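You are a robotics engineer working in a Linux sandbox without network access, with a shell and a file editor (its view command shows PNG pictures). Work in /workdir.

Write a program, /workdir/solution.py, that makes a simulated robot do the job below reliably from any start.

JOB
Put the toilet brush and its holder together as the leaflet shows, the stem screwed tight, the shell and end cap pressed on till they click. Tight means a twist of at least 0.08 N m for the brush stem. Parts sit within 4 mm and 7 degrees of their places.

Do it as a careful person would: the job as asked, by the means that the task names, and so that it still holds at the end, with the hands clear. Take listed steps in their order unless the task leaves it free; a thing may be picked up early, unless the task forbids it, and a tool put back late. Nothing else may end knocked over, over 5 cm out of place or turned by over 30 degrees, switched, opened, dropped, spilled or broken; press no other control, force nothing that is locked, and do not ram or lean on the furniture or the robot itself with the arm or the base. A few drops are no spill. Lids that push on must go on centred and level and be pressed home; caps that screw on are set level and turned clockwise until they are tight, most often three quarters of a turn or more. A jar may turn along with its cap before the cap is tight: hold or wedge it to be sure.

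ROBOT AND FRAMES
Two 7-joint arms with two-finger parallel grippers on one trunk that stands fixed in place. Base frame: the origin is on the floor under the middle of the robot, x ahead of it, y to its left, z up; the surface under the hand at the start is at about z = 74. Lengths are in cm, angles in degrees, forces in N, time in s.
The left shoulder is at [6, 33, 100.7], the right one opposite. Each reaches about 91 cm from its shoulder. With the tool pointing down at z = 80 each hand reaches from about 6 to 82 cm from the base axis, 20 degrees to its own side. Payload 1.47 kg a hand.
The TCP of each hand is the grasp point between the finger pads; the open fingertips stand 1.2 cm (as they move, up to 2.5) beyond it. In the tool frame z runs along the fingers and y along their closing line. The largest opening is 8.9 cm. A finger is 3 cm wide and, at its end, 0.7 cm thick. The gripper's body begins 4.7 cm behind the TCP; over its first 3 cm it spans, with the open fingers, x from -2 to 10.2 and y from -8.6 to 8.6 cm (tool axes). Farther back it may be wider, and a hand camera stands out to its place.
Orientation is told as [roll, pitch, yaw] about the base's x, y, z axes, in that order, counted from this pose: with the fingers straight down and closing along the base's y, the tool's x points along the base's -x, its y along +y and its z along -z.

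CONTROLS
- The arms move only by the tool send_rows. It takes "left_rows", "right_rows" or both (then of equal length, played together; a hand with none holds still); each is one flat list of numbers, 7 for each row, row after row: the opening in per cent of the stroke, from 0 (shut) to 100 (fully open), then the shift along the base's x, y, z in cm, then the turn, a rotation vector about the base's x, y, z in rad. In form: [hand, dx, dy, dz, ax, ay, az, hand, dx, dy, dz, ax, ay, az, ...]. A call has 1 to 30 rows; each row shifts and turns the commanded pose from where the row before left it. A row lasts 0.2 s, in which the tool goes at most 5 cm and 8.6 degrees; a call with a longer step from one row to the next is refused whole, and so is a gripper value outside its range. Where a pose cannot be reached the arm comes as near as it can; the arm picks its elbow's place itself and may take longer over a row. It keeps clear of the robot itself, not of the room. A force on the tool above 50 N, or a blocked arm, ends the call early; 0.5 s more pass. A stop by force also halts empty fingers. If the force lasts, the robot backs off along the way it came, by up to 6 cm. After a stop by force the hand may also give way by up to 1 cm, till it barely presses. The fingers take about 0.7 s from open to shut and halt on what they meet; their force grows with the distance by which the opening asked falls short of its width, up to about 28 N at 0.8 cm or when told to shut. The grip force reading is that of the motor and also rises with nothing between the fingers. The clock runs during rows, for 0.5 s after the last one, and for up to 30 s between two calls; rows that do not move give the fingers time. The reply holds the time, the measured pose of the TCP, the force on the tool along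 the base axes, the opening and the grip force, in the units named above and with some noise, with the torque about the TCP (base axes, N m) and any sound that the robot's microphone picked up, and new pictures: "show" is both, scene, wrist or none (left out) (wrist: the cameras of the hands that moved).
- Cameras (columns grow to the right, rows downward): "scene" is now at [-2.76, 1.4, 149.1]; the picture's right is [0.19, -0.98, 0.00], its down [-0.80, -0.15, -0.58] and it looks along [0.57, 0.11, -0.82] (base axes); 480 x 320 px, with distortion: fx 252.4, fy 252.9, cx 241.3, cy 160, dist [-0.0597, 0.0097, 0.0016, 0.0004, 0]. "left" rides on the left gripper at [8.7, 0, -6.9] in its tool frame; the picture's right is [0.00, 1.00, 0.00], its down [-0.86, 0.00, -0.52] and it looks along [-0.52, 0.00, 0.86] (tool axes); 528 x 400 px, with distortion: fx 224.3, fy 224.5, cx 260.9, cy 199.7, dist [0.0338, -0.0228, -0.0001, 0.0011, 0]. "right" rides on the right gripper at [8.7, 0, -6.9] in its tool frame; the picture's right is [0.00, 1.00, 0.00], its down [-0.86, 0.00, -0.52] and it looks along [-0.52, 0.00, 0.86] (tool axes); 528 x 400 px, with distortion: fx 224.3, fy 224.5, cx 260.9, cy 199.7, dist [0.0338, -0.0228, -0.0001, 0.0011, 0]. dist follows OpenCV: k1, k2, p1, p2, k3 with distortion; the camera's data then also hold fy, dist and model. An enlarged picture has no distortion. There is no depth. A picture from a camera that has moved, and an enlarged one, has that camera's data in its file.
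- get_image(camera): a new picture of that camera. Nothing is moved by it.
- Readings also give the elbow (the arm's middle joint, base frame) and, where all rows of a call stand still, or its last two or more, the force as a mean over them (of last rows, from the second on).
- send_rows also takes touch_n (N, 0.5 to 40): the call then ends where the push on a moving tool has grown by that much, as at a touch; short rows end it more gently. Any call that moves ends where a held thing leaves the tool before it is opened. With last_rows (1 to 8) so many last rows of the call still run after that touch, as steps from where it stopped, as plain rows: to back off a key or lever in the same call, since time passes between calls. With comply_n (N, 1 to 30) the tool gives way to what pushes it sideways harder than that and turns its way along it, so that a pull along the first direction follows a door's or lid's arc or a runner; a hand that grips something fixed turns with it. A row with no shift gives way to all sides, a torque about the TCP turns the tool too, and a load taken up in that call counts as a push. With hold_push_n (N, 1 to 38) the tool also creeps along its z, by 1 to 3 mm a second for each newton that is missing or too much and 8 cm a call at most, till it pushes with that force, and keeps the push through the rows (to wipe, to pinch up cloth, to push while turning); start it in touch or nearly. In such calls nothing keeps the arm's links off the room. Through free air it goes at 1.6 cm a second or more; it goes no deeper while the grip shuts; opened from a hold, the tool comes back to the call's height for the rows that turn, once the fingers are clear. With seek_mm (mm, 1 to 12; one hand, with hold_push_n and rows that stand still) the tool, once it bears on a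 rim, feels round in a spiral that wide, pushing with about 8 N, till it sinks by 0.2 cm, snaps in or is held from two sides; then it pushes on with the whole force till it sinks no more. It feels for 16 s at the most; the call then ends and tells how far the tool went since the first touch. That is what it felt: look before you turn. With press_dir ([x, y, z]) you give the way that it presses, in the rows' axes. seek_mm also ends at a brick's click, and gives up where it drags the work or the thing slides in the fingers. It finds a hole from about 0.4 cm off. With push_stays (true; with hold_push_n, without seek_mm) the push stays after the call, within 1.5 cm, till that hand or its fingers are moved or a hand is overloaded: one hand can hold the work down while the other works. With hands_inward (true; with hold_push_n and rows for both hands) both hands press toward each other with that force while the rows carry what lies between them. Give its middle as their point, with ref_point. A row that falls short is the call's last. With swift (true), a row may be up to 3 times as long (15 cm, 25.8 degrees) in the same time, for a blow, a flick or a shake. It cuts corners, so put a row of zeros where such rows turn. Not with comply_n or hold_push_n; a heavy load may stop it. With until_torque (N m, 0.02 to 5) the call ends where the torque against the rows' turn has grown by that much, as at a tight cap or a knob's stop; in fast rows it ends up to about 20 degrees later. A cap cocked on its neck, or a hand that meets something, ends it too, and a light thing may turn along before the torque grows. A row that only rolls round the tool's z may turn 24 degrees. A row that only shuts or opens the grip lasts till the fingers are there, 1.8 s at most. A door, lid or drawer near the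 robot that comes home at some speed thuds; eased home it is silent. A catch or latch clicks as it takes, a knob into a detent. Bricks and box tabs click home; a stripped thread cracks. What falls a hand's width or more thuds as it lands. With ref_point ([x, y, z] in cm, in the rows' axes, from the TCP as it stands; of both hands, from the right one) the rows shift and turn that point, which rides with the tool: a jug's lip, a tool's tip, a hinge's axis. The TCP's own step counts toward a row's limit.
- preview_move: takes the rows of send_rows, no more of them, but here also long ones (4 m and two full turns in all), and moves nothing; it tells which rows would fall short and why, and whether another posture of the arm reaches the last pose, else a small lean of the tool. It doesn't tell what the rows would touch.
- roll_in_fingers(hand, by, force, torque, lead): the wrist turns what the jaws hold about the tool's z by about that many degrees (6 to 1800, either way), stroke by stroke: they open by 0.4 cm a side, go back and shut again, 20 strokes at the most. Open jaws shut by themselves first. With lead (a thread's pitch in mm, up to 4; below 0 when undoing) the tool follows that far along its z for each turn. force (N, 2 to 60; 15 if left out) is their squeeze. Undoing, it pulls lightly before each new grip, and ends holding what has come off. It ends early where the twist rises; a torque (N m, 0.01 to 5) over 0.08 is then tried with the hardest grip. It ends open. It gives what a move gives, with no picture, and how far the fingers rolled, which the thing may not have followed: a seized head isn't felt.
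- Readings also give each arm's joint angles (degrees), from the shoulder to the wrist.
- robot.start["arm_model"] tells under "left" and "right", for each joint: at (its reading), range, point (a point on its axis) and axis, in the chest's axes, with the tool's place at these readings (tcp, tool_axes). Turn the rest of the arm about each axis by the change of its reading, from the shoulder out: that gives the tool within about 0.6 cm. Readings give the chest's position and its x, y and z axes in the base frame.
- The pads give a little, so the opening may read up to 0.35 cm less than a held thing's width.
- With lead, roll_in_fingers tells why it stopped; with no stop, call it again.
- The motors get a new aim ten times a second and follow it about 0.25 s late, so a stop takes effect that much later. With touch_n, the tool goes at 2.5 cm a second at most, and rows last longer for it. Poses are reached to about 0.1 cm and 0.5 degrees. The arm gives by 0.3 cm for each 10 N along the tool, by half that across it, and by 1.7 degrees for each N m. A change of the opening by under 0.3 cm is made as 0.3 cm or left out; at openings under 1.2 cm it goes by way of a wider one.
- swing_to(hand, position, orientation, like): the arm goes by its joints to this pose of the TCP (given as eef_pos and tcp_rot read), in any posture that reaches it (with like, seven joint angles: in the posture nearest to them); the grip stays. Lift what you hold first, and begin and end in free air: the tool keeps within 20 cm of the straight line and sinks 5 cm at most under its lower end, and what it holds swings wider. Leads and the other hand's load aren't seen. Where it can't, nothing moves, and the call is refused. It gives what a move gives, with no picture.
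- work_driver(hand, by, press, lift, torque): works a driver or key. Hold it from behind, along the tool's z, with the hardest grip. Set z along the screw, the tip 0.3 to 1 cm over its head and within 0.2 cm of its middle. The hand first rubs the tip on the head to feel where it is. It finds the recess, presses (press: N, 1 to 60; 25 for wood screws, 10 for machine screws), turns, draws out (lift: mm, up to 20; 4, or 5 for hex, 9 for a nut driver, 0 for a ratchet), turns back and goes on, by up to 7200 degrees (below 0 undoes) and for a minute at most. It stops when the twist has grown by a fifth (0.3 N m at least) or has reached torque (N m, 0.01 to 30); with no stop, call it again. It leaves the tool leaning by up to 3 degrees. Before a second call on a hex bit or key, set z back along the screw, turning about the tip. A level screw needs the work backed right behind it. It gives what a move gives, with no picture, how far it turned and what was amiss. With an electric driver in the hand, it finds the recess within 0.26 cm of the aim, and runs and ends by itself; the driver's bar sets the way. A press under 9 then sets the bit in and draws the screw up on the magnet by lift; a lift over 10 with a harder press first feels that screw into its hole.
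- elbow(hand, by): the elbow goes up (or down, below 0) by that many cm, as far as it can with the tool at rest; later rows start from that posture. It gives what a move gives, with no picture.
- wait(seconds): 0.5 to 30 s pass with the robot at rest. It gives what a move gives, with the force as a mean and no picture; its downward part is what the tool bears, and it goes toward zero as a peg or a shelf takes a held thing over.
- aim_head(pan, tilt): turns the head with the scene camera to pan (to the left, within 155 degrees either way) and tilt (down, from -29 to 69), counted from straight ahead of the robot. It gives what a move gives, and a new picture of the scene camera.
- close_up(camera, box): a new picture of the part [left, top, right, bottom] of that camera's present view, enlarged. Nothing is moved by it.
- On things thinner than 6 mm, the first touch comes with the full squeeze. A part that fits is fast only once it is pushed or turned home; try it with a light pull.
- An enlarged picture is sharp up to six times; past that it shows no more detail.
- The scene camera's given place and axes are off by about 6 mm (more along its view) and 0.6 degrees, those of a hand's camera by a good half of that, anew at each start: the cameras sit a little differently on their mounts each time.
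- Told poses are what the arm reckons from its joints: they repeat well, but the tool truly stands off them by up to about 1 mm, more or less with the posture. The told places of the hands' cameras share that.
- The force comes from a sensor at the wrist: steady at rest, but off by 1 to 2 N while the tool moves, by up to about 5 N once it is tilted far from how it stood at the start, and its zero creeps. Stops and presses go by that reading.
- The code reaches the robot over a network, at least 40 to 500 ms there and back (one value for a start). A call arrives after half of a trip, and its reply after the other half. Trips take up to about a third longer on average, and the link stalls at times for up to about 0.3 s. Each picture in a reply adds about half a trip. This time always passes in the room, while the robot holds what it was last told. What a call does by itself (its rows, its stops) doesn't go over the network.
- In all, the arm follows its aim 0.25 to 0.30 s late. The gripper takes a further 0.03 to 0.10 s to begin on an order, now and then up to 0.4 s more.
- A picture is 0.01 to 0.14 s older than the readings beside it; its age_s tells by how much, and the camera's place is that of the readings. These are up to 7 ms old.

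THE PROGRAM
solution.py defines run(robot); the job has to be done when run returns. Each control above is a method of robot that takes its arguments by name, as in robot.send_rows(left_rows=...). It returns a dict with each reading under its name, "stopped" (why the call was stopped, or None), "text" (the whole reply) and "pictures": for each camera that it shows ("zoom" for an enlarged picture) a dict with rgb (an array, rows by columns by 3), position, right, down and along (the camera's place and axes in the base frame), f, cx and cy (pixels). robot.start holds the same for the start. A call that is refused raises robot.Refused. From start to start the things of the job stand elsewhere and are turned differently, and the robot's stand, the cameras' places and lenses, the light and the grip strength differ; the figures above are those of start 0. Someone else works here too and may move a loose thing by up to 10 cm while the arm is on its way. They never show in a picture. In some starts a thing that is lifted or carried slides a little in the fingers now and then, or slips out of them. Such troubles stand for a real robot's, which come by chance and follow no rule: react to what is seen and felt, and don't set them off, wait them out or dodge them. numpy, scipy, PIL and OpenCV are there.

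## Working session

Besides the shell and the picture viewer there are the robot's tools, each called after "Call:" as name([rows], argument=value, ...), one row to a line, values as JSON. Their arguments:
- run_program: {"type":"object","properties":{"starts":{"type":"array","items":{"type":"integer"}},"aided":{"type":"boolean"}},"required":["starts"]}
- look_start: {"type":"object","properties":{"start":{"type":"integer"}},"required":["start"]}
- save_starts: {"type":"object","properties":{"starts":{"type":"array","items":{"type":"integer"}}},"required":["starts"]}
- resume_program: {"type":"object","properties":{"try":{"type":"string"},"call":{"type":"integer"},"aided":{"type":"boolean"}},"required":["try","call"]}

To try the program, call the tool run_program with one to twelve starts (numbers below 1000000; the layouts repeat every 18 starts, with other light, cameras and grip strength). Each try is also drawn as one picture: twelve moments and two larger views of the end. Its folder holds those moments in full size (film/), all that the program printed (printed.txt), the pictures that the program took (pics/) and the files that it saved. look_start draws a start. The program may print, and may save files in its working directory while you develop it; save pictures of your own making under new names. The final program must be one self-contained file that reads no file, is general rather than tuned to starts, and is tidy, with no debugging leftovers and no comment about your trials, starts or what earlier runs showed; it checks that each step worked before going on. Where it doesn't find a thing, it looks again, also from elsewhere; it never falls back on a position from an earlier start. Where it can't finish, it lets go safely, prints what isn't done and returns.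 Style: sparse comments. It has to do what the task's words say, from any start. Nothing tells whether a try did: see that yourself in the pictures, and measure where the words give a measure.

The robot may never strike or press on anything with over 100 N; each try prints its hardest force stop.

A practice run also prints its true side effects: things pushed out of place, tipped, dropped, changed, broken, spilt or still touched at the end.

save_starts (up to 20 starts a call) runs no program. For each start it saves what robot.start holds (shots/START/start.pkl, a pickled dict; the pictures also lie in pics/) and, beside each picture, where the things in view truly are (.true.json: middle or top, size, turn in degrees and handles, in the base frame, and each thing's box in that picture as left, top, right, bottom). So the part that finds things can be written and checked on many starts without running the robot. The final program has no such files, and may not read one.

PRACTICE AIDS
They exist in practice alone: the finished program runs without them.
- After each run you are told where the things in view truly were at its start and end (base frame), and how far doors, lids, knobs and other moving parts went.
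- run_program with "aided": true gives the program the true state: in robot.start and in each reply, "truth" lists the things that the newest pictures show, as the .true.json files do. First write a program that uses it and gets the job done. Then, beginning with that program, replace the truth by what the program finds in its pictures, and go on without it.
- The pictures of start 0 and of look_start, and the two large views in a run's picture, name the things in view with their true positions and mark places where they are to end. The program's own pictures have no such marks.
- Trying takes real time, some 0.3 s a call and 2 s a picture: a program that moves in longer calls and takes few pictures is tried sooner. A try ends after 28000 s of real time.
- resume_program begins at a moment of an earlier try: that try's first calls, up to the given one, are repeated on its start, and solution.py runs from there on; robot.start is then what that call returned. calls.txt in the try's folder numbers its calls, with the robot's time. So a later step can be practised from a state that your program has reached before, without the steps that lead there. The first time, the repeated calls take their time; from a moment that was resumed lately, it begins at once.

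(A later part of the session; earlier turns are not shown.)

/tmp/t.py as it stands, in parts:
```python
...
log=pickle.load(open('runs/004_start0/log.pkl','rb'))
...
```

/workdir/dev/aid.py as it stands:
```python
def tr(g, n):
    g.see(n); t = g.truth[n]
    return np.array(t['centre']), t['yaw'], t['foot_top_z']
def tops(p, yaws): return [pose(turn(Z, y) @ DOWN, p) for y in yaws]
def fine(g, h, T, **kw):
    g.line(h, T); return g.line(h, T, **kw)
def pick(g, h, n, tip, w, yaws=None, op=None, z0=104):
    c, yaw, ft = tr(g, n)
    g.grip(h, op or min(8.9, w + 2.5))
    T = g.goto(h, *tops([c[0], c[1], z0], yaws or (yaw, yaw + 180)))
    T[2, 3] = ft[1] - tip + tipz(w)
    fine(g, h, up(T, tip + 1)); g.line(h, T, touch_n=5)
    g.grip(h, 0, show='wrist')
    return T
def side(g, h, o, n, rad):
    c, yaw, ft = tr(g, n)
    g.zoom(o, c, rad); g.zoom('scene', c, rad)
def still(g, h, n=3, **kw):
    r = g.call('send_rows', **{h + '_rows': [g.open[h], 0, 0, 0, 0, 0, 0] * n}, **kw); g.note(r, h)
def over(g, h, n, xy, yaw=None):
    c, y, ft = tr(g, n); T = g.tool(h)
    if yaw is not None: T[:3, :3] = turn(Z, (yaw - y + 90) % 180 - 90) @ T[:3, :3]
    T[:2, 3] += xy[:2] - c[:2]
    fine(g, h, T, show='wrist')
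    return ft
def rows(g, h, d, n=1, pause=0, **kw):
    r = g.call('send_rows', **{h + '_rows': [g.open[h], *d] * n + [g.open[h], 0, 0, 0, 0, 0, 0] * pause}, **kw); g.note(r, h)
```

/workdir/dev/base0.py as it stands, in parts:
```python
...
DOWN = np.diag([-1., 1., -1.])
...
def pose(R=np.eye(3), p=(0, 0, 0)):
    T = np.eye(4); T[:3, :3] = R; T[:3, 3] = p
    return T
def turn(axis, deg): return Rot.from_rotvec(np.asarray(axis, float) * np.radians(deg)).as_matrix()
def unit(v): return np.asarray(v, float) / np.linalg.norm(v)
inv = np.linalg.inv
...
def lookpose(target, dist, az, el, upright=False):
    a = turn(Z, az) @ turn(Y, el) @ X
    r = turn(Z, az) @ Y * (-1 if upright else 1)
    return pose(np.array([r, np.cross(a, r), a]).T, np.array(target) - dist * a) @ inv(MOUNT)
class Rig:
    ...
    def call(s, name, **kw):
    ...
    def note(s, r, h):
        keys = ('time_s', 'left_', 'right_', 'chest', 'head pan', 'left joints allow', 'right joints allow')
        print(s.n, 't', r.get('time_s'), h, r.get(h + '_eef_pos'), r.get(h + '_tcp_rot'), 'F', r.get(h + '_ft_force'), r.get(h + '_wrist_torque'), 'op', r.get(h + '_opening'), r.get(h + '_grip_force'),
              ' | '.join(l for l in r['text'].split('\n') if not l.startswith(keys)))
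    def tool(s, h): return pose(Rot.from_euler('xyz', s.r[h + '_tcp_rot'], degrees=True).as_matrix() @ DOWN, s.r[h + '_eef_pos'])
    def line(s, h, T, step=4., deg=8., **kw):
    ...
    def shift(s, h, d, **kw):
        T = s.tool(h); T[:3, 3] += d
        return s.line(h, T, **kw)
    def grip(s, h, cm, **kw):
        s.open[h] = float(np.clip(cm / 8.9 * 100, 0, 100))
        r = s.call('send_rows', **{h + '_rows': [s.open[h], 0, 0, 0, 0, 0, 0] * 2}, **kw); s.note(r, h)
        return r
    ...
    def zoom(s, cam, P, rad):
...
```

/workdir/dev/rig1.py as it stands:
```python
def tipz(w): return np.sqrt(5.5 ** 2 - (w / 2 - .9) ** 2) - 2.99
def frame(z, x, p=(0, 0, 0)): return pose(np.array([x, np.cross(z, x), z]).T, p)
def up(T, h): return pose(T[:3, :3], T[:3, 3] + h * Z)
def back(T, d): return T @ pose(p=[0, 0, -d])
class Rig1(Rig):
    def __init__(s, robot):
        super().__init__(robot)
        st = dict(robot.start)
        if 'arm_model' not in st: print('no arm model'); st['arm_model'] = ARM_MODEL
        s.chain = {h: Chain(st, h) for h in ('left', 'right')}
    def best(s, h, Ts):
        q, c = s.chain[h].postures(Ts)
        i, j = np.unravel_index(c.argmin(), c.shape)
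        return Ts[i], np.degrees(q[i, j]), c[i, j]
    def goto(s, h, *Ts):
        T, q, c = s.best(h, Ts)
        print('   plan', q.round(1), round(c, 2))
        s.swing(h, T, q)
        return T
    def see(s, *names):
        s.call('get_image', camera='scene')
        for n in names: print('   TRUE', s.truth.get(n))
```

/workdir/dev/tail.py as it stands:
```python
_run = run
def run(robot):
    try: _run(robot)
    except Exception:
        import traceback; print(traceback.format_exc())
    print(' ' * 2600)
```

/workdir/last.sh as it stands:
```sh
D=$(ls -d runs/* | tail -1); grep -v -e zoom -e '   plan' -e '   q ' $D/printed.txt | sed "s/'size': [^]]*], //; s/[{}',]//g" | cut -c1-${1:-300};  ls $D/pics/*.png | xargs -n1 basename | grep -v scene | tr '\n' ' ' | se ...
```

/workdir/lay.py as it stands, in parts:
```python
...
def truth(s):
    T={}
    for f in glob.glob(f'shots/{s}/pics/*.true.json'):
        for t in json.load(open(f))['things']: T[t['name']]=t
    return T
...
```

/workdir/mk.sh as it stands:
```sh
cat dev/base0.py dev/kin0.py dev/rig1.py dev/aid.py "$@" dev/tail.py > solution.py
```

```bash
cd /workdir && cat > dev/x6.py <<'E'
def run(robot):
    g = Rig1(robot); L, R = 'left', 'right'
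    g.goto(R, pose(turn(Z, 90) @ DOWN, [40, -40, 112]))
    f, fy, _ = tr(g, 'holder foot')
    t = g.truth['holder shell']; c = np.array(t['centre'])
    w = turn(Z, t['yaw']) @ X * (1 if t['yaw'] == 97 else -1); d = np.cross(w, Z)
    z, x = unit(d - Z), unit(d + Z)
    apex = c - d * 5.25 - w * 4.85 * (1 if t['yaw'] == 97 else -1) + d * 1.7
    G = frame(z, x, apex - 1.5 * x - 2.45 * z)
    g.grip(L, 2.2)
    g.goto(L, up(back(G, 5), 15))
    g.line(L, back(G, 5)); g.line(L, G, touch_n=4)
    g.grip(L, 0); g.shift(L, [0, 0, 25], step=3)
    S = frame(-d, w, c); rel = inv(S) @ G
    spot = [52, 29, 95] if t['yaw'] == 97 else [55, 28, 95]
    T = g.goto(L, *[pose(turn(Z, a), spot) @ rel for a in range(0, 360, 15)])
    g.shift(L, [0, 0, -14]); g.shift(L, [0, 0, -3], touch_n=3, step=.2); g.see('holder shell')
    g.grip(L, 2.2); g.line(L, back(g.tool(L), 5)); g.shift(L, [0, 0, 8])
    g.goto(L, pose(turn(Z, -90) @ DOWN, [45, 48, 108]))
    for c in ('left', 'scene', 'left'): print(len(g.call('get_image', camera=c)['truth']))
    still(g, L, show='both'); print(len(g.r['truth']))
    T = pick(g, L, 'holder shell', 3.0, 5.8)
    g.shift(L, [0, 0, 20])
    T = g.goto(L, *tops([f[0], f[1], 103], (fy, fy + 180)))
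    g.shift(L, [0, 0, -16]); ft = over(g, L, 'holder shell', f, fy)
    still(g, L, 3, hold_push_n=14, seek_mm=3); g.see('holder shell', 'holder foot')
    g.grip(L, 6.8); g.shift(L, [0, 0, 5])
    T = g.tool(L); g.line(L, pose(turn(Z, 45) @ T[:3, :3], [f[0], f[1], 89]))
    g.shift(L, [0, 0, -3], touch_n=4, step=.2)
    for n in (15, 25, 32, 38):
        still(g, L, 4, hold_push_n=n); g.see('holder shell')
    rows(g, L, [0, 0, -.3, 0, 0, 0], 6, touch_n=40); g.see('holder shell')
    g.shift(L, [0, 0, 4]); g.see('holder shell')
E
bash mk.sh dev/x6.py
```

```text
(no output)
```

Call:
run_program(starts=[0,12], aided=true)

```text
start 0: the program ran to its end; ended at 87 s after 51 calls; force stops 0; side effects: none; picture: runs/012_start0/film.png
truly, at the start (base frame, cm): holder foot middle [49.0, 13.1, 74.9], turned -173.0 degrees; drip cup middle [44.3, 42.8, 79.6], turned -140.0 degrees; brush head middle [39.4, 2.3, 80.9], turned 11.0 degrees; splash guard middle [36.9, 26.4, 75.2], turned -109.0 degrees; handle grip middle [53.3, 3.2, 78.2], turned 65.0 degrees; holder shell middle [49.8, 28.6, 76.9], turned 97.0 degrees; brush stem middle [55.3, -20.9, 83.0], turned -92.0 degrees; end cap middle [60.0, 0.6, 75.0], turned -93.0 degrees; cistern block box middle [61.0, -33.5, 78.1], turned -86.0 degrees; brush parts board middle [45.4, -15.1, 75.6], turned -92.0 degrees; cistern block box middle [70.0, -33.0, 78.1], turned -96.0 degrees; yellow display tray left inner wall middle [65.5, -43.1, 74.1], turned to 0.0 degrees (shut 90.0, open 0.0); yellow display tray left wall top middle [65.5, -46.0, 74.1], turned to 0.0 degrees (shut 90.0, open 0.0); yellow display tray left front ear middle [56.1, -48.9, 74.1], turned to 0.0 degrees (shut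 90.0, open 0.0); yellow display tray left outer wall middle [65.5, -49.0, 74.1], turned to 0.0 degrees (shut 90.0, open 0.0); brush leaflet middle [78.2, 14.3, 87.3], turned -92.0 degrees
truly, at the end (base frame, cm): holder foot middle [48.9, 13.1, 74.9], turned -173.0 degrees; drip cup middle [44.3, 42.8, 79.6], turned -140.0 degrees; brush head middle [39.4, 2.3, 80.9], turned 11.0 degrees; splash guard middle [35.3, 26.9, 75.2], turned -97.0 degrees; handle grip middle [53.3, 3.2, 78.2], turned 65.0 degrees; holder shell middle [49.2, 25.7, 76.9], turned 102.0 degrees; brush stem middle [55.3, -20.9, 83.0], turned -92.0 degrees; end cap middle [60.0, 0.6, 75.0], turned -93.0 degrees; brush leaflet middle [78.2, 14.3, 87.3], turned -92.0 degrees; brush parts board middle [45.4, -15.1, 75.6], turned -92.0 degrees; holder parts board middle [47.2, 46.2, 74.5], turned -94.0 degrees; cistern block box middle [61.0, -33.5, 78.1], turned -86.0 degrees; yellow display tray left front ear middle [56.1, -48.9, 74.1], turned to 0.0 degrees (shut 90.0, open 0.0)
truly, parts that move: yellow display tray left inner wall turns from 90 (shut) to 0 (open) degrees: 0 at the start, 0 to 0 on the way, 0 at the end; yellow display tray left wall top turns from 90 (shut) to 0 (open) degrees: 0 at the start, 0 to 0 on the way, 0 at the end; yellow display tray left front ear turns from 90 (shut) to 0 (open) degrees: 0 at the start, 0 to 0 on the way, 0 at the end; yellow display tray left outer wall turns from 90 (shut) to 0 (open) degrees: 0 at the start, 0 to 0 on the way, 0 at the end

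start 12: the program ran to its end; ended at 94 s after 51 calls; force stops 1, the hardest at 54 N; side effects: none; picture: runs/012_start12/film.png
truly, at the start (base frame, cm): holder foot middle [48.5, 15.3, 74.9], turned -134.0 degrees; drip cup middle [45.2, 42.7, 79.6], turned -20.0 degrees; brush head middle [41.4, 1.3, 75.0], turned 17.0 degrees; splash guard middle [51.0, 52.5, 76.0], turned 1.0 degrees; handle grip middle [53.8, -21.6, 79.0], turned -81.0 degrees; holder shell middle [31.6, 28.2, 76.9], turned -160.0 degrees; brush stem middle [49.6, -23.8, 83.0], turned -93.0 degrees; end cap middle [32.3, 17.3, 75.0], turned 84.0 degrees; brush parts board middle [39.9, -17.7, 75.6], turned -93.0 degrees; brush leaflet middle [73.3, 17.3, 87.3], turned -90.0 degrees; cistern block box middle [56.0, -33.5, 78.1], turned -86.0 degrees; holder parts board middle [41.2, 45.3, 74.5], turned -94.0 degrees; cistern block box middle [65.0, -33.0, 78.1], turned -96.0 degrees; yellow display tray left front ear middle [51.1, -48.9, 74.1], turned to 0.0 degrees (shut 90.0, open 0.0); yellow display tray left inner wall middle [60.5, -43.1, 74.1], turned to 0.0 degrees (shut 90.0, open 0.0)
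truly, at the end (base frame, cm): holder foot middle [48.5, 15.3, 74.9], turned -133.0 degrees; drip cup middle [45.2, 42.7, 79.6], turned -20.0 degrees; brush head middle [41.4, 1.3, 75.0], turned 17.0 degrees; splash guard middle [51.0, 52.5, 76.0], turned 1.0 degrees; handle grip middle [53.8, -21.6, 79.0], turned -81.0 degrees; holder shell middle [48.5, 15.3, 80.1], turned 47.0 degrees; brush stem middle [49.6, -23.8, 83.0], turned -93.0 degrees; end cap middle [32.3, 17.3, 75.0], turned 84.0 degrees; brush leaflet middle [73.4, 17.4, 87.3], turned -90.0 degrees; holder parts board middle [41.2, 45.3, 74.5], turned -94.0 degrees; brush parts board middle [39.9, -17.7, 75.6], turned -93.0 degrees; cistern block box middle [56.0, -33.5, 78.1], turned -86.0 degrees; yellow display tray left front ear middle [51.1, -48.9, 74.1], turned to 0.0 degrees (shut 90.0, open 0.0); cistern block box middle [65.0, -33.0, 78.1], turned -96.0 degrees; yellow display tray left inner wall middle [60.5, -43.1, 74.1], turned to 0.0 degrees (shut 90.0, open 0.0); yellow display tray left wall top middle [60.5, -46.0, 74.1], turned to 0.0 degrees (shut 90.0, open 0.0)
truly, parts that move: yellow display tray left front ear turns from 90 (shut) to 0 (open) degrees: 0 at the start, 0 to 0 on the way, 0 at the end; yellow display tray left inner wall turns from 90 (shut) to 0 (open) degrees: 0 at the start, 0 to 0 on the way, 0 at the end; yellow display tray left wall top turns from 90 (shut) to 0 (open) degrees: 0 at the start, 0 to 0 on the way, 0 at the end; yellow display tray left outer wall turns from 90 (shut) to 0 (open) degrees: 0 at the start, 0 to 0 on the way, 0 at the end
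```

```bash
cd /workdir; for D in $(ls -d runs/* | tail -2); do grep -v -e '   plan' -e '   q ' $D/printed.txt | sed "s/'size': [^]]*], //; s/[{}',]//g" | cut -c1-330 | sed -n '13,18p;31,52p'; done
```

```text
13 t 29.1 left [51.41 24.12 84.32] [-0.1 -44.9 164.9] F [0.4 0.0 0.6] [-0.05 0.0 0.04] op 2.2 0.0 
14 t 30.2 left [54.77 23.3 87.85] [-0.1 -44.9 164.9] F [-0.2 0.0 0.0] [-0.03 0.01 0.02] op 2.2 0.1 
15 t 31.2 left [54.8 23.23 95.92] [-0.2 -44.7 165.0] F [0.4 -0.2 -0.3] [0.0 0.08 0.02] op 2.2 0.0 
16 t 33.6 left [44.96 48.02 108.01] [0.0 0.0 -89.9] F [-0.2 0.0 0.2] [-0.01 -0.03 0.0] op 2.2 0.1 
13
14
30 t 52.6 left [48.94 13.1 87.05] [0.1 0.0 -173.0] F [-0.3 0.1 0.0] [-0.01 -0.03 0.01] op 0.0 23.3 
   TRUE name: holder shell centre: [49.2 25.7 76.9] yaw: 102.0 tilt: 90 foot_top_z: [73.7 80.1]
32 t 55.5 left [48.81 0.5 86.99] [-0.2 0.1 -87.7] F [-0.4 0.1 0.1] [-0.01 -0.05 0.0] op 0.0 22.7 
33 t 56.3 left [48.72 0.42 87.03] [0.4 0.2 -88.4] F [0.0 -0.3 0.4] [0.05 0.01 0.0] op 0.0 22.4 
34 t 69.0 left [48.76 0.42 79.08] [0.4 0.2 -88.4] F [0.0 0.1 -0.1] [-0.02 0.0 0.0] op 0.0 22.7 
   TRUE name: holder shell centre: [49.2 25.7 76.9] yaw: 102.0 tilt: 90 foot_top_z: [73.7 80.1]
   TRUE name: holder foot centre: [49.0 13.1 74.9] yaw: -173.0 tilt: 0 foot_top_z: [74.0 75.8]
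36 t 70.7 left [48.74 0.46 79.07] [0.4 -0.2 -88.4] F [-0.2 0.1 0.3] [-0.02 -0.03 0.0] op 6.8 0.0 
37 t 71.7 left [48.74 0.51 84.08] [0.5 -0.2 -88.4] F [-0.3 -0.5 -0.1] [0.08 -0.04 0.0] op 6.8 0.1 
38 t 73.6 left [48.94 13.03 88.94] [0.4 -0.1 -43.2] F [0.2 0.4 -0.1] [-0.06 0.02 0.0] op 6.8 0.1 
39 t 77.2 left [48.99 13.03 85.99] [0.4 0.0 -43.3] F [-0.3 0.1 0.2] [-0.02 -0.05 0.0] op 6.8 0.1 
40 t 78.6 left [48.96 13.03 83.53] [0.4 0.0 -43.3] F [0.0 0.3 0.3] [-0.05 0.01 0.0] op 6.8 0.0 
   TRUE name: holder shell centre: [49.2 25.7 76.9] yaw: 102.0 tilt: 90 foot_top_z: [73.7 80.1]
42 t 80.2 left [49.03 13.09 81.16] [0.4 0.0 -43.3] F [-0.3 0.3 0.1] [-0.05 -0.04 0.0] op 6.8 0.0 
   TRUE name: holder shell centre: [49.2 25.7 76.9] yaw: 102.0 tilt: 90 foot_top_z: [73.7 80.1]
44 t 81.7 left [49.05 13.06 78.76] [0.4 0.0 -43.3] F [-0.2 0.3 0.2] [-0.05 -0.03 0.0] op 6.8 0.1 
   TRUE name: holder shell centre: [49.2 25.7 76.9] yaw: 102.0 tilt: 90 foot_top_z: [73.7 80.1]
46 t 83.8 left [49.15 13.04 77.64] [0.0 -0.2 -43.5] F [-10.1 6.1 26.4] [-0.12 0.32 -0.13] op 6.8 10.5 
   TRUE name: holder shell centre: [49.2 25.7 76.9] yaw: 102.0 tilt: 90 foot_top_z: [73.7 80.1]
48 t 86.3 left [49.66 13.15 75.57] [0.7 -0.7 -43.5] F [2.7 2.7 15.3] [0.25 0.1 -0.15] op 7.44 9.9 
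   TRUE name: holder shell centre: [49.2 25.7 76.9] yaw: 102.0 tilt: 90 foot_top_z: [73.7 80.1]
50 t 87.2 left [48.97 13.13 78.57] [0.2 -0.2 -43.4] F [-0.3 0.2 0.0] [-0.03 -0.04 0.0] op 6.8 0.1 stopped in row 1 (left hand): the held thing left the tool; the commanded pose is now the measured one
13 t 28.1 left [54.43 32.84 85.75] [0.1 -45.2 -165.0] F [0.1 -0.1 -0.1] [0.0 0.03 -0.03] op 2.21 0.0 
14 t 29.2 left [57.84 33.78 89.31] [0.1 -45.0 -164.9] F [-0.8 -0.2 1.1] [0.02 -0.13 -0.02] op 2.21 0.1 
15 t 30.1 left [57.72 33.78 92.13] [0.1 -45.1 -164.9] F [-0.3 -0.4 -0.6] [0.03 0.03 -0.05] op 2.21 0.0 left hand out of reach approached as far as the arm can: row 1 (row 1: the arm is stretched; short by 1.0 cm and 0.0 degrees)
16 t 32.9 left [45.01 48.02 108.02] [0.0 -0.1 -90.0] F [0.2 -0.1 0.1] [0.02 0.02 0.0] op 2.21 0.0 
16
16
30 t 54.0 left [48.55 15.26 86.97] [0.1 0.2 -134.1] F [-0.2 0.0 -1.2] [0.0 -0.04 0.0] op 5.8 28.0 
   TRUE name: holder shell centre: [48.5 15.2 82.0] yaw: 48.0 tilt: 0 foot_top_z: [76.7 87.3]
32 t 55.1 left [48.5 15.39 86.96] [0.0 0.2 -135.8] F [0.1 0.2 -0.9] [-0.02 0.0 0.0] op 5.8 27.4 
33 t 56.1 left [48.53 15.38 87.03] [0.0 0.2 -136.3] F [0.0 -0.1 -1.0] [0.03 0.01 -0.01] op 5.8 27.4 
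34 t 74.7 left [48.52 15.42 85.13] [0.5 -0.2 -134.1] F [0.5 -2.7 7.4] [-0.01 0.08 -0.08] op 5.8 27.5 the left tool went since the first touch: [-0.05 0.09 0.01]
   TRUE name: holder shell centre: [48.5 15.3 80.2] yaw: 48.0 tilt: 1 foot_top_z: [74.9 85.5]
   TRUE name: holder foot centre: [48.5 15.3 74.9] yaw: -133.0 tilt: 0 foot_top_z: [74.0 75.8]
36 t 76.7 left [48.51 15.41 85.14] [0.5 -0.2 -134.1] F [-0.2 -0.1 0.0] [0.02 -0.02 0.0] op 6.76 0.2 
37 t 77.8 left [48.25 15.72 89.61] [0.1 0.1 -135.1] F [0.0 0.0 0.2] [0.0 0.0 0.0] op 6.76 0.0 
38 t 79.7 left [48.55 15.21 89.01] [0.1 0.2 -90.0] F [0.1 -0.1 0.2] [0.01 0.01 0.01] op 6.76 0.2 
39 t 82.6 left [48.57 15.25 87.35] [0.0 0.2 -90.2] F [0.1 -0.1 1.1] [0.03 0.02 0.01] op 6.76 0.7 stopped in row 11 (left hand): the force on the tool changed by as much as was asked; the commanded pose now lies on the rows line as far along as the tool got
40 t 84.7 left [48.61 15.17 87.37] [-0.2 0.0 -90.3] F [-6.3 1.8 18.2] [0.08 0.5 -0.05] op 6.51 9.2 
   TRUE name: holder shell centre: [48.6 15.2 80.2] yaw: 47.0 tilt: 0 foot_top_z: [74.9 85.4]
42 t 86.5 left [48.62 15.06 87.31] [-0.2 -0.1 -90.4] F [-7.1 2.2 24.2] [0.07 0.73 -0.05] op 6.55 10.0 
   TRUE name: holder shell centre: [48.6 15.2 80.1] yaw: 47.0 tilt: 1 foot_top_z: [74.8 85.4]
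44 t 88.3 left [48.64 15.19 87.17] [-0.5 0.0 -90.3] F [-11.3 4.7 31.9] [0.16 0.9 -0.06] op 6.76 14.7 heard: snap
   TRUE name: holder shell centre: [48.5 15.2 80.1] yaw: 47.0 tilt: 0 foot_top_z: [74.8 85.3]
46 t 90.6 left [48.68 15.18 86.94] [-0.7 -0.1 -90.3] F [-11.4 6.0 35.5] [0.12 1.13 -0.23] op 7.39 17.2 
   TRUE name: holder shell centre: [48.5 15.2 80.1] yaw: 47.0 tilt: 0 foot_top_z: [74.8 85.3]
48 t 92.3 left [48.86 15.2 87.13] [-1.6 -0.1 -90.4] F [-3.0 1.5 9.6] [0.1 0.31 -0.07] op 6.76 3.0 stops so far: 1 the hardest at 54 N | stopped in row 4 (left hand): the force on the tool passed its limit at 54 N (the readings are from after the stop); the commanded pose is now the measured one
   TRUE name: holder shell centre: [48.5 15.3 80.1] yaw: 47.0 tilt: 0 foot_top_z: [74.8 85.3]
50 t 94.1 left [48.81 15.18 90.71] [-1.1 0.1 -90.3] F [-0.3 -0.2 0.1] [0.03 -0.03 0.0] op 6.89 0.0 stops so far: 1 the hardest at 54 N
```

```bash
cd /workdir; grep -v -e '   plan' -e '   q ' runs/012_start0/printed.txt | sed "s/'size': [^]]*], //; s/[{}',]//g" | cut -c1-260 | sed -n '7,12p;21,30p'; python - <<'E'
import pickle
for n,name,kw,r in pickle.load(open(f'runs/012_start12/log.pkl','rb')):
    if n in(44,34): print({k:v for k,v in r.items() if not k.startswith(('left_','right_','text','truth','chest'))})
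E
```

```text
7 t 17.8 left [44.09 23.03 77.6] [-0.1 45.0 -173.1] F [-0.6 -0.3 0.0] [-0.01 -0.05 -0.01] op 0.55 27.0 
8 t 19.5 left [44.07 23.09 93.74] [-0.2 44.8 -173.0] F [-0.3 0.3 -0.3] [-0.01 -0.08 -0.05] op 0.0 22.7 stopped in row 6 (left hand): the held thing left the tool; the commanded pose is now the measured one
9 t 22.8 left [51.4 24.09 101.34] [-0.1 -44.9 164.8] F [0.2 0.2 0.6] [-0.06 -0.02 0.05] op 0.0 22.3 
10 t 24.2 left [51.41 24.13 87.36] [-0.1 -45.0 164.9] F [-0.3 0.1 0.5] [-0.06 -0.06 0.03] op 0.0 22.8 
11 t 27.8 left [51.41 24.12 84.32] [-0.1 -44.9 164.9] F [0.2 0.0 0.6] [-0.04 -0.02 0.03] op 0.0 22.3 
   TRUE name: holder shell centre: [45.7 25.2 76.9] yaw: 103.0 tilt: 90 foot_top_z: [73.7 80.1]
14
   TRUE name: holder shell centre: [45.7 25.2 76.9] yaw: 103.0 tilt: 90 foot_top_z: [73.7 80.1]
22 t 36.7 left [45.0 47.99 108.0] [-0.1 0.0 -90.0] F [0.0 -0.1 0.4] [0.02 0.01 0.0] op 8.27 0.1 
23 t 40.2 left [45.68 25.19 103.99] [-0.1 0.1 102.8] F [-0.2 0.3 0.4] [-0.05 -0.03 0.0] op 8.27 0.0 
24 t 42.0 left [45.7 25.18 83.21] [0.0 0.0 102.9] F [-0.4 -0.1 0.2] [0.01 -0.06 0.0] op 8.27 0.0 
25 t 42.9 left [45.68 25.19 83.22] [-0.1 0.1 103.4] F [-0.4 -0.1 0.5] [0.0 -0.06 0.0] op 8.27 0.2 
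26 t 44.6 left [45.72 25.21 81.18] [0.1 0.0 102.9] F [-1.0 0.6 1.8] [-0.04 -0.08 0.01] op 8.27 0.4 stopped in row 1 (left hand): the force on the tool changed by as much as was asked; the commanded pose now lies on the rows line as far along as the tool got
27 t 47.3 left [45.98 25.06 82.18] [-0.3 0.2 102.8] F [-0.1 0.1 1.7] [-0.03 0.01 0.0] op 0.0 22.2 stopped in row 1 (left hand): the held thing left the tool; the commanded pose is now the measured one
28 t 48.4 left [45.99 25.07 89.22] [-0.4 0.2 102.8] F [0.0 0.1 0.2] [-0.01 0.01 -0.01] op 0.0 22.6 stopped in row 2 (left hand): the held thing left the tool; the commanded pose is now the measured one
29 t 51.1 left [49.03 13.14 103.05] [0.1 0.0 -172.9] F [0.0 -0.1 0.2] [0.02 0.0 0.0] op 0.0 22.6 
{'stopped': None, 'time_s': 74.7, "left joints allow a turn about the tool's z of": [250.0, -110.0], 'the left tool went since the first touch': [-0.05, 0.09, 0.01], 'head pan, tilt': [6.6, 57.9]}
{'stopped': None, 'time_s': 88.3, "left joints allow a turn about the tool's z of": [290.0, -60.0], 'head pan, tilt': [6.6, 57.9], 'heard': 'snap'}
```

```bash
cd /workdir && cat >> dev/aid.py <<'E'
def press(g, h, most=42):
    for i in range(14):
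        F = np.array(g.r[h + '_ft_force'])
        if F[2] > most - 3: break
        r = g.call('send_rows', **{h + '_rows': [g.open[h], F[0] * .012, F[1] * .012, -min(.2, .03 * (most - F[2])), 0, 0, 0]}); g.note(r, h)
        if 'heard' in r or r['stopped']: break
E
python - <<'E'
s=open('/workdir/dev/x6.py').read()
s=s[:s.index("    for n in (15, 25")]+'''    press(g, L); g.see('holder shell')
    g.shift(L, [0, 0, 18])
    f, fy, _ = tr(g, 'holder foot')
    T = pick(g, L, 'drip cup', 1.1, 5.8)
    g.shift(L, [0, 0, 18])
    T = g.goto(L, *tops([f[0], f[1], 103], (fy, fy + 180)))
    g.shift(L, [0, 0, -6]); ft = over(g, L, 'drip cup', f, fy)
    g.shift(L, [0, 0, -11], touch_n=4, step=.4); g.see('drip cup')
    g.grip(L, 8.9); g.shift(L, [0, 0, 20])
    print('=== head')
    g.goto(L, lookpose([f[0], f[1], 94], 36, -83, 25))
    T = pick(g, R, 'brush head', 3.6, 1.6, op=5)
    g.shift(R, [0, 0, 18])
    T = g.goto(R, *tops([f[0], f[1], 104], (fy, fy + 180)))
    g.shift(R, [0, 0, -2]); ft = over(g, R, 'brush head', f, fy); side(g, R, L, 'brush head', 8)
    g.shift(R, [0, 0, -13], touch_n=4, step=.45); g.see('brush head'); still(g, R, 3, hold_push_n=8); g.see('brush head')
    g.grip(R, 5); g.shift(R, [0, 0, 16]); g.see('brush head'); g.zoom(L, [f[0], f[1], 89], 4)
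    g.goto(R, lookpose([f[0], f[1], 94], 34, 97, 25))
    print('=== guard')
    T = pick(g, L, 'splash guard', 1.1, 3.0)
    g.shift(L, [0, 0, 24])
    T = g.goto(L, *tops([f[0], f[1], 110], (fy, fy + 180))); side(g, L, R, 'splash guard', 5)
    g.shift(L, [0, 0, -14]); ft = over(g, L, 'splash guard', tr(g, 'brush head')[0], fy); side(g, L, R, 'splash guard', 6)
    g.shift(L, [0, 0, -8], touch_n=4, step=.3); g.see('splash guard', 'brush head')
    g.grip(L, 8.9); g.shift(L, [0, 0, 16]); side(g, L, R, 'splash guard', 6)
    g.goto(L, lookpose([f[0], f[1], 98], 36, -83, 20))
    print('=== stem')
    T = pick(g, R, 'brush stem', 2.5, 1.3, yaws=(90,))
    g.shift(R, [0, 0, 20])
    T = g.goto(R, *tops([f[0], f[1], 111], (90,))); side(g, R, L, 'brush stem', 10)
    g.shift(R, [0, 0, -2]); ft = over(g, R, 'brush stem', tr(g, 'brush head')[0]); g.zoom(L, [f[0], f[1], 92], 4)
    g.shift(R, [0, 0, -4], touch_n=3, step=.15); g.see('brush stem', 'brush head'); g.zoom(L, [f[0], f[1], 92], 4)
    for i in range(3):
        r = g.call('roll_in_fingers', hand=R, by=1800, lead=1, torque=.1); g.note(r, R); g.see('brush stem', 'brush head', 'holder foot'); g.zoom(L, [f[0], f[1], 92], 4)
        if r['stopped']: break
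    g.grip(R, 5); g.shift(R, [0, 0, 8])
    print('=== grip')
    T = pick(g, R, 'handle grip', 2.5, 2.4, yaws=(90,), z0=114)
    g.shift(R, [0, 0, 36])
    T = g.goto(R, *tops([f[0], f[1], 118], (90,))); ft = over(g, R, 'handle grip', tr(g, 'brush stem')[0]); side(g, R, L, 'handle grip', 7)
    g.shift(R, [0, 0, -14], touch_n=4, step=.48); g.see('handle grip'); still(g, R, 3, hold_push_n=8); g.see('handle grip', 'brush stem')
    g.grip(R, 5); g.shift(R, [0, 0, 8]); g.zoom(L, [f[0], f[1], 103], 6)
    print('=== cap')
    T = pick(g, R, 'end cap', 1.7, 2.5, yaws=(90,), z0=114)
    g.shift(R, [0, 0, 35])
    T = g.goto(R, *tops([f[0], f[1], 111], (90,))); ft = over(g, R, 'end cap', tr(g, 'handle grip')[0]); side(g, R, L, 'end cap', 4)
    g.shift(R, [0, 0, -4], touch_n=4, step=.15); g.see('end cap')
    press(g, R); g.see('end cap')
    g.grip(R, 5); g.shift(R, [0, 0, 8]); g.zoom(L, [f[0], f[1], 105], 4); g.see('end cap', 'handle grip', 'brush stem')
'''
open('/workdir/dev/x7.py','w').write(s)
E
bash mk.sh dev/x7.py
```

```text
(no output)
```

Call:
run_program(starts=[18], aided=true)

```text
start 18: the program ran to its end; ended at 182 s after 136 calls; force stops 0; side effects: brush stem is still touched; picture: runs/013_start18/film.png
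truly, at the start (base frame, cm): holder foot middle [49.0, 13.1, 74.9], turned -173.0 degrees; drip cup middle [44.3, 42.8, 79.6], turned -140.0 degrees; brush head middle [39.4, 2.3, 80.9], turned 11.0 degrees; splash guard middle [36.9, 26.4, 75.2], turned -109.0 degrees; handle grip middle [53.3, 3.2, 78.2], turned 65.0 degrees; holder shell middle [49.8, 28.6, 76.9], turned 97.0 degrees; brush stem middle [55.3, -20.9, 83.0], turned -92.0 degrees; end cap middle [60.0, 0.6, 75.0], turned -93.0 degrees; holder parts board middle [47.2, 46.2, 74.5], turned -94.0 degrees; brush parts board middle [45.4, -15.1, 75.6], turned -92.0 degrees; brush leaflet middle [78.2, 14.3, 87.3], turned -92.0 degrees; cistern block box middle [61.0, -33.5, 78.1], turned -86.0 degrees
truly, at the end (base frame, cm): holder foot middle [49.0, 13.1, 74.9], turned -173.0 degrees; drip cup middle [49.0, 13.1, 79.6], turned -173.0 degrees; brush head middle [48.9, 13.1, 82.1], turned 7.0 degrees; splash guard middle [49.0, 13.1, 85.0], turned -173.0 degrees; handle grip middle [53.3, 3.2, 78.2], turned 65.0 degrees; holder shell middle [67.0, 23.8, 76.9], turned 82.0 degrees; brush stem middle [55.2, -20.9, 103.1], turned -92.0 degrees; end cap middle [60.0, 0.6, 75.0], turned -93.0 degrees; cistern block box middle [61.0, -33.5, 78.1], turned -86.0 degrees; holder parts board middle [47.2, 46.2, 74.5], turned -94.0 degrees; cistern block box middle [70.0, -33.0, 78.1], turned -96.0 degrees; brush parts board middle [45.4, -15.1, 75.6], turned -92.0 degrees; yellow display tray left inner wall middle [65.5, -43.1, 74.1], turned to 0.0 degrees (shut 90.0, open 0.0)
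truly, parts that move: yellow display tray left front ear turns from 90 (shut) to 0 (open) degrees: 0 at the start, 0 to 0 on the way, 0 at the end; yellow display tray left inner wall turns from 90 (shut) to 0 (open) degrees: 0 at the start, 0 to 0 on the way, 0 at the end; yellow display tray left wall top turns from 90 (shut) to 0 (open) degrees: 0 at the start, 0 to 0 on the way, 0 at the end; yellow display tray left outer wall turns from 90 (shut) to 0 (open) degrees: 0 at the start, 0 to 0 on the way, 0 at the end
```

```bash
cd /workdir; bash last.sh 500 | sed 's/the force on the tool changed by as much.*/TOUCH/; s/   TRUE name: //; s/foot_top_z//' | awk '/^39 /{p=1} p' | grep -E 'centre|===|TOUCH|heard|stop|roll|left the|F \[[^]]* [1-9][0-9]\.[0-9]\]|zoom|Error' | uniq
```

```text
holder shell centre: [67.0 23.8 76.9] yaw: 82.0 tilt: 90 : [73.7 80.1]
holder foot centre: [49.0 13.1 74.9] yaw: -173.0 tilt: 0 : [74.0 75.8]
drip cup centre: [44.3 42.8 79.6] yaw: -140.0 tilt: 0 : [74.8 84.5]
drip cup centre: [48.9 13.1 91.2] yaw: -173.0 tilt: 0 : [86.3 96.1]
drip cup centre: [49.0 13.1 80.3] yaw: -173.0 tilt: 0 : [75.5 85.2]
=== head
brush head centre: [39.4 2.3 80.9] yaw: 11.0 tilt: 0 : [74.0 87.9]
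brush head centre: [49.0 13.0 94.0] yaw: 2.0 tilt: 1 : [87.0 101.0]
brush head centre: [49.0 13.1 94.0] yaw: 7.0 tilt: 1 : [87.0 101.0]
91 t 135.8 right [49.04 13.21 90.14] [-0.1 0.2 -168.0] F [0.1 -0.1 0.3] [0.06 -0.06 0.01] op 1.4 28.2 stopped in row 29 (right hand): TOUCH
brush head centre: [49.0 13.1 82.2] yaw: 7.0 tilt: 1 : [75.2 89.2]
brush head centre: [49.0 13.2 82.2] yaw: 7.0 tilt: 1 : [75.2 89.2]
brush head centre: [48.9 13.1 82.1] yaw: 7.0 tilt: 0 : [75.2 89.1]
=== guard
splash guard centre: [36.9 26.4 75.2] yaw: -109.0 tilt: 0 : [74.0 76.4]
splash guard centre: [49.1 13.1 107.0] yaw: -173.0 tilt: 0 : [105.8 108.2]
brush head centre: [48.9 13.1 82.1] yaw: 7.0 tilt: 0 : [75.2 89.1]
splash guard centre: [49.1 13.1 93.0] yaw: -173.0 tilt: 0 : [91.7 94.2]
splash guard centre: [48.9 13.2 92.9] yaw: -173.0 tilt: 0 : [91.7 94.2]
splash guard centre: [49.0 13.1 85.0] yaw: -173.0 tilt: 0 : [83.8 86.2]
brush head centre: [48.9 13.1 82.1] yaw: 7.0 tilt: 0 : [75.2 89.1]
splash guard centre: [49.0 13.1 85.0] yaw: -173.0 tilt: 0 : [83.8 86.2]
=== stem
brush stem centre: [55.3 -20.9 83.0] yaw: -92.0 tilt: 0 : [74.8 91.3]
000_left 000_right 022_left 024_left 025_left 033_left 040_left 075_left 082_left 096_right 103_right 105_zoom 106_zoom 114_zoom 122_left 127_zoom 128_zoom 133_left 135_zoom 136_zoom 142_zoom 143_zoom 151_right 
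```

```bash
cd /workdir; bash last.sh 200 | sed 's/the force on the tool changed by as much.*/TOUCH/; s/   TRUE name: //; s/foot_top_z//' | sed -n '7,15p;21,31p'; tail -n 8 runs/013_start18/printed.txt | cut -c1-400 | head -6
```

```text
7 t 17.3 left [44.06 23.06 77.45] [0.2 44.8 -172.8] F [-2.7 0.5 -0.2] [-0.13 -0.3 -0.09] op 0.65 27.5 
8 t 19.8 left [44.02 23.07 102.61] [0.1 44.7 -172.9] F [-2.8 0.6 -2.0] [-0.14 -0.37 -0.08] op 0.65 27.5 
9 t 21.4 left [49.81 27.5 105.24] [0.0 29.3 -167.0] F [0.0 -0.2 -0.5] [0.04 -0.18 0.02] op 0.0 22.4 heard: thud thud | stopped (left hand): the held thing left the tool; the commanded pose is now the 
10 t 22.9 left [49.5 27.46 91.07] [0.0 29.5 -167.1] F [-2.2 0.4 -0.5] [-0.06 -0.34 -0.05] op 0.0 22.5 
11 t 26.5 left [49.58 27.56 88.09] [0.0 29.5 -167.1] F [-1.6 0.4 -0.5] [-0.06 -0.28 -0.05] op 0.0 22.7 
holder shell centre: [63.2 24.4 76.9] yaw: 79.0 tilt: 90 : [73.7 80.1]
13 t 28.0 left [49.57 27.56 88.1] [0.0 29.5 -167.1] F [-1.8 0.5 -0.6] [-0.06 -0.31 -0.05] op 2.19 0.1 
14 t 29.0 left [47.06 27.01 92.45] [0.0 29.5 -167.1] F [-1.5 0.2 -0.5] [-0.04 -0.24 -0.03] op 2.19 0.0 
15 t 30.0 left [47.12 27.05 100.51] [0.1 29.5 -167.0] F [-1.9 0.2 0.0] [-0.04 -0.27 -0.05] op 2.19 0.1 
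14
holder shell centre: [63.2 24.4 76.9] yaw: 79.0 tilt: 90 : [73.7 80.1]
22 t 34.7 left [45.01 47.99 107.98] [0.1 0.0 -90.1] F [0.2 -0.5 -0.5] [0.07 0.03 0.01] op 8.29 0.1 
23 t 37.0 left [63.16 24.54 104.0] [-0.1 -0.1 -100.8] F [-0.2 0.2 -0.4] [-0.03 -0.02 0.01] op 8.29 0.1 
24 t 38.8 left [63.24 24.41 83.33] [0.1 0.1 -101.4] F [0.3 -0.2 -0.1] [0.02 0.02 0.0] op 8.29 0.0 
25 t 40.5 left [63.21 24.3 83.1] [0.0 0.1 -100.9] F [0.0 0.1 -0.3] [-0.01 0.0 0.01] op 8.29 0.0 
26 t 42.3 left [63.26 24.28 81.23] [0.0 0.1 -100.9] F [0.7 0.4 1.6] [0.02 0.14 -0.01] op 8.29 0.8 stopped in row 1 (left hand): TOUCH
27 t 44.9 left [63.4 24.3 82.17] [0.4 0.1 -100.8] F [-4.0 1.1 14.2] [-0.03 0.07 0.02] op 0.0 22.0 
28 t 46.0 left [63.11 24.33 90.22] [-0.2 0.0 -100.8] F [-0.5 -0.2 -0.8] [0.02 -0.07 0.0] op 0.0 23.0 stopped in row 3 (left hand): the held thing left the tool; the commanded pose is now the measured 
29 t 48.0 left [48.99 13.12 103.02] [0.2 0.0 -173.1] F [0.1 -0.2 -0.1] [0.03 0.02 0.01] op 0.0 23.5 
30 t 49.4 left [49.05 13.06 87.04] [0.0 0.0 -173.0] F [0.0 0.3 0.1] [-0.06 -0.01 0.01] op 0.0 22.6 
           ~~~~~~~~~~~~^^
Refused: it found no way there; nothing moved
```

```bash
cd /workdir && python - <<'E'
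s=open('/workdir/dev/x7.py').read()
a=s.index("    z, x = unit(d - Z)"); b=s.index("    still(g, L, 3, hold_push_n=14")
s=s[:a]+'''    phi = np.radians(40); z = d * np.cos(phi) - Z * np.sin(phi); n = d * np.sin(phi) + Z * np.cos(phi)
    def hook(th, gap=0, sgn=1):
        th = np.radians(th)
        Q = c + d * 5.25 - Z * 2.9 + d * (-10.5 * np.cos(th) + 5.6 * np.sin(th)) + Z * (10.5 * np.sin(th) + 5.6 * np.cos(th))
        return frame(z, sgn * w, Q + n * (1.8 - gap) + z * (2.4 - tipz(3.6)))
    g.grip(L, 3.6)
    T = g.goto(L, *[up(back(hook(0, .7, s), 5), 12) for s in (1, -1)]); sg = np.sign(T[:3, 0] @ w)
    G = hook(0, .7, sg)
    g.line(L, back(G, 5)); g.line(L, G, touch_n=4)
    P = np.array([G[:3, 3]] + [hook(th, 0, sg)[:3, 3] for th in np.linspace(0, 33, 12)])
    r = g.call('send_rows', left_rows=[float(v) for dp in np.diff(P, axis=0) for v in (g.open[L], *dp, 0, 0, 0)], show='wrist'); g.note(r, L); g.see('holder shell')
    g.grip(L, 0, show='wrist'); g.see('holder shell'); g.shift(L, [0, 0, 14], step=3); g.see('holder shell')
    T = g.goto(L, *tops([f[0], f[1], 100], (fy, fy + 180)))
    over(g, L, 'holder shell', f, fy)
    g.shift(L, [0, 0, -12]); ft = over(g, L, 'holder shell', f, fy)
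    g.shift(L, [0, 0, -4], touch_n=6, step=.2); g.see('holder shell', 'holder foot')
    g.grip(L, 2.5); g.shift(L, [0, 0, 5]); g.grip(L, 6.8)
'''+s[s.index("    T = g.tool(L); g.line(L, pose(turn(Z, 45)"):]
s=s.replace("    g.goto(L, lookpose([f[0], f[1], 98], 36, -83, 20))","    g.goto(L, lookpose([f[0], f[1], 98], 40, -83, 20))")
s=s.replace("    T = g.goto(R, *tops([f[0], f[1], 111], (90,)))","    g.line(R, *tops([f[0], f[1], 111], (90,)))").replace("    T = g.goto(R, *tops([f[0], f[1], 118], (90,)))","    g.line(R, *tops([f[0], f[1], 118], (90,)))")
open('/workdir/dev/x8.py','w').write(s)
E
bash mk.sh dev/x8.py; tail -n 30 runs/013_start18/printed.txt | cut -c1-150 | head -12
```

```text
   plan [ 13.6   5.5   0.2  98.4  -0.   76.1 103.8] 0.07
130 t 174.6 right [55.38, -20.95, 103.98] [0.2, 0.0, 90.0] F [-0.1, 0.0, 0.2] [-0.02, 0.01, 0.0] op 3.75 0.0 
   q [17.4, 5.8, -3.9, 97.9, 0.5, 76.5, 103.4]
131 t 175.8 right [55.22, -20.83, 94.82] [-0.2, 0.0, 90.1] F [-0.3, 0.2, 0.4] [-0.05, -0.04, 0.01] op 3.75 0.0 
132 t 176.7 right [55.34, -20.92, 94.78] [-0.2, 0.0, 90.1] F [-0.4, -0.1, 0.4] [-0.01, -0.05, 0.0] op 3.75 0.1 
133 t 178.7 right [55.23, -20.94, 91.31] [0.3, 0.1, 89.6] F [-0.4, -0.1, 0.3] [-0.01, -0.06, 0.01] op 3.75 0.2 
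134 t 180.1 right [55.23, -20.93, 91.3] [0.3, 0.1, 89.6] F [-0.3, -0.1, 0.4] [0.01, -0.06, 0.01] op 1.19 28.3 
135 t 181.8 right [55.19, -20.92, 111.25] [0.5, 0.1, 89.5] F [0.0, 0.3, -0.7] [-0.07, 0.01, 0.0] op 1.19 28.4 
   plan [  37.6   47.7   36.3   26.5  -27.6  109.1 -172.1] inf
Traceback (most recent call last):
  File "solution.py", line 273, in run
    try: _run(robot)
```

Call:
run_program(starts=[18], aided=true)

```text
start 18: the program ran to its end; ended at 197 s after 167 calls; force stops 0; side effects: none; picture: runs/014_start18/film.png
truly, at the start (base frame, cm): holder foot middle [49.0, 13.1, 74.9], turned -173.0 degrees; drip cup middle [44.3, 42.8, 79.6], turned -140.0 degrees; brush head middle [39.4, 2.3, 80.9], turned 11.0 degrees; splash guard middle [36.9, 26.4, 75.2], turned -109.0 degrees; handle grip middle [53.3, 3.2, 78.2], turned 65.0 degrees; holder shell middle [49.8, 28.6, 76.9], turned 97.0 degrees; brush stem middle [55.3, -20.9, 83.0], turned -92.0 degrees; end cap middle [60.0, 0.6, 75.0], turned -93.0 degrees; holder parts board middle [47.2, 46.2, 74.5], turned -94.0 degrees; brush parts board middle [45.4, -15.1, 75.6], turned -92.0 degrees; brush leaflet middle [78.2, 14.3, 87.3], turned -92.0 degrees; cistern block box middle [61.0, -33.5, 78.1], turned -86.0 degrees
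truly, at the end (base frame, cm): 
truly, parts that move: yellow display tray left front ear turns from 90 (shut) to 0 (open) degrees: 0 at the start, 0 to 0 on the way, 0 at the end
```

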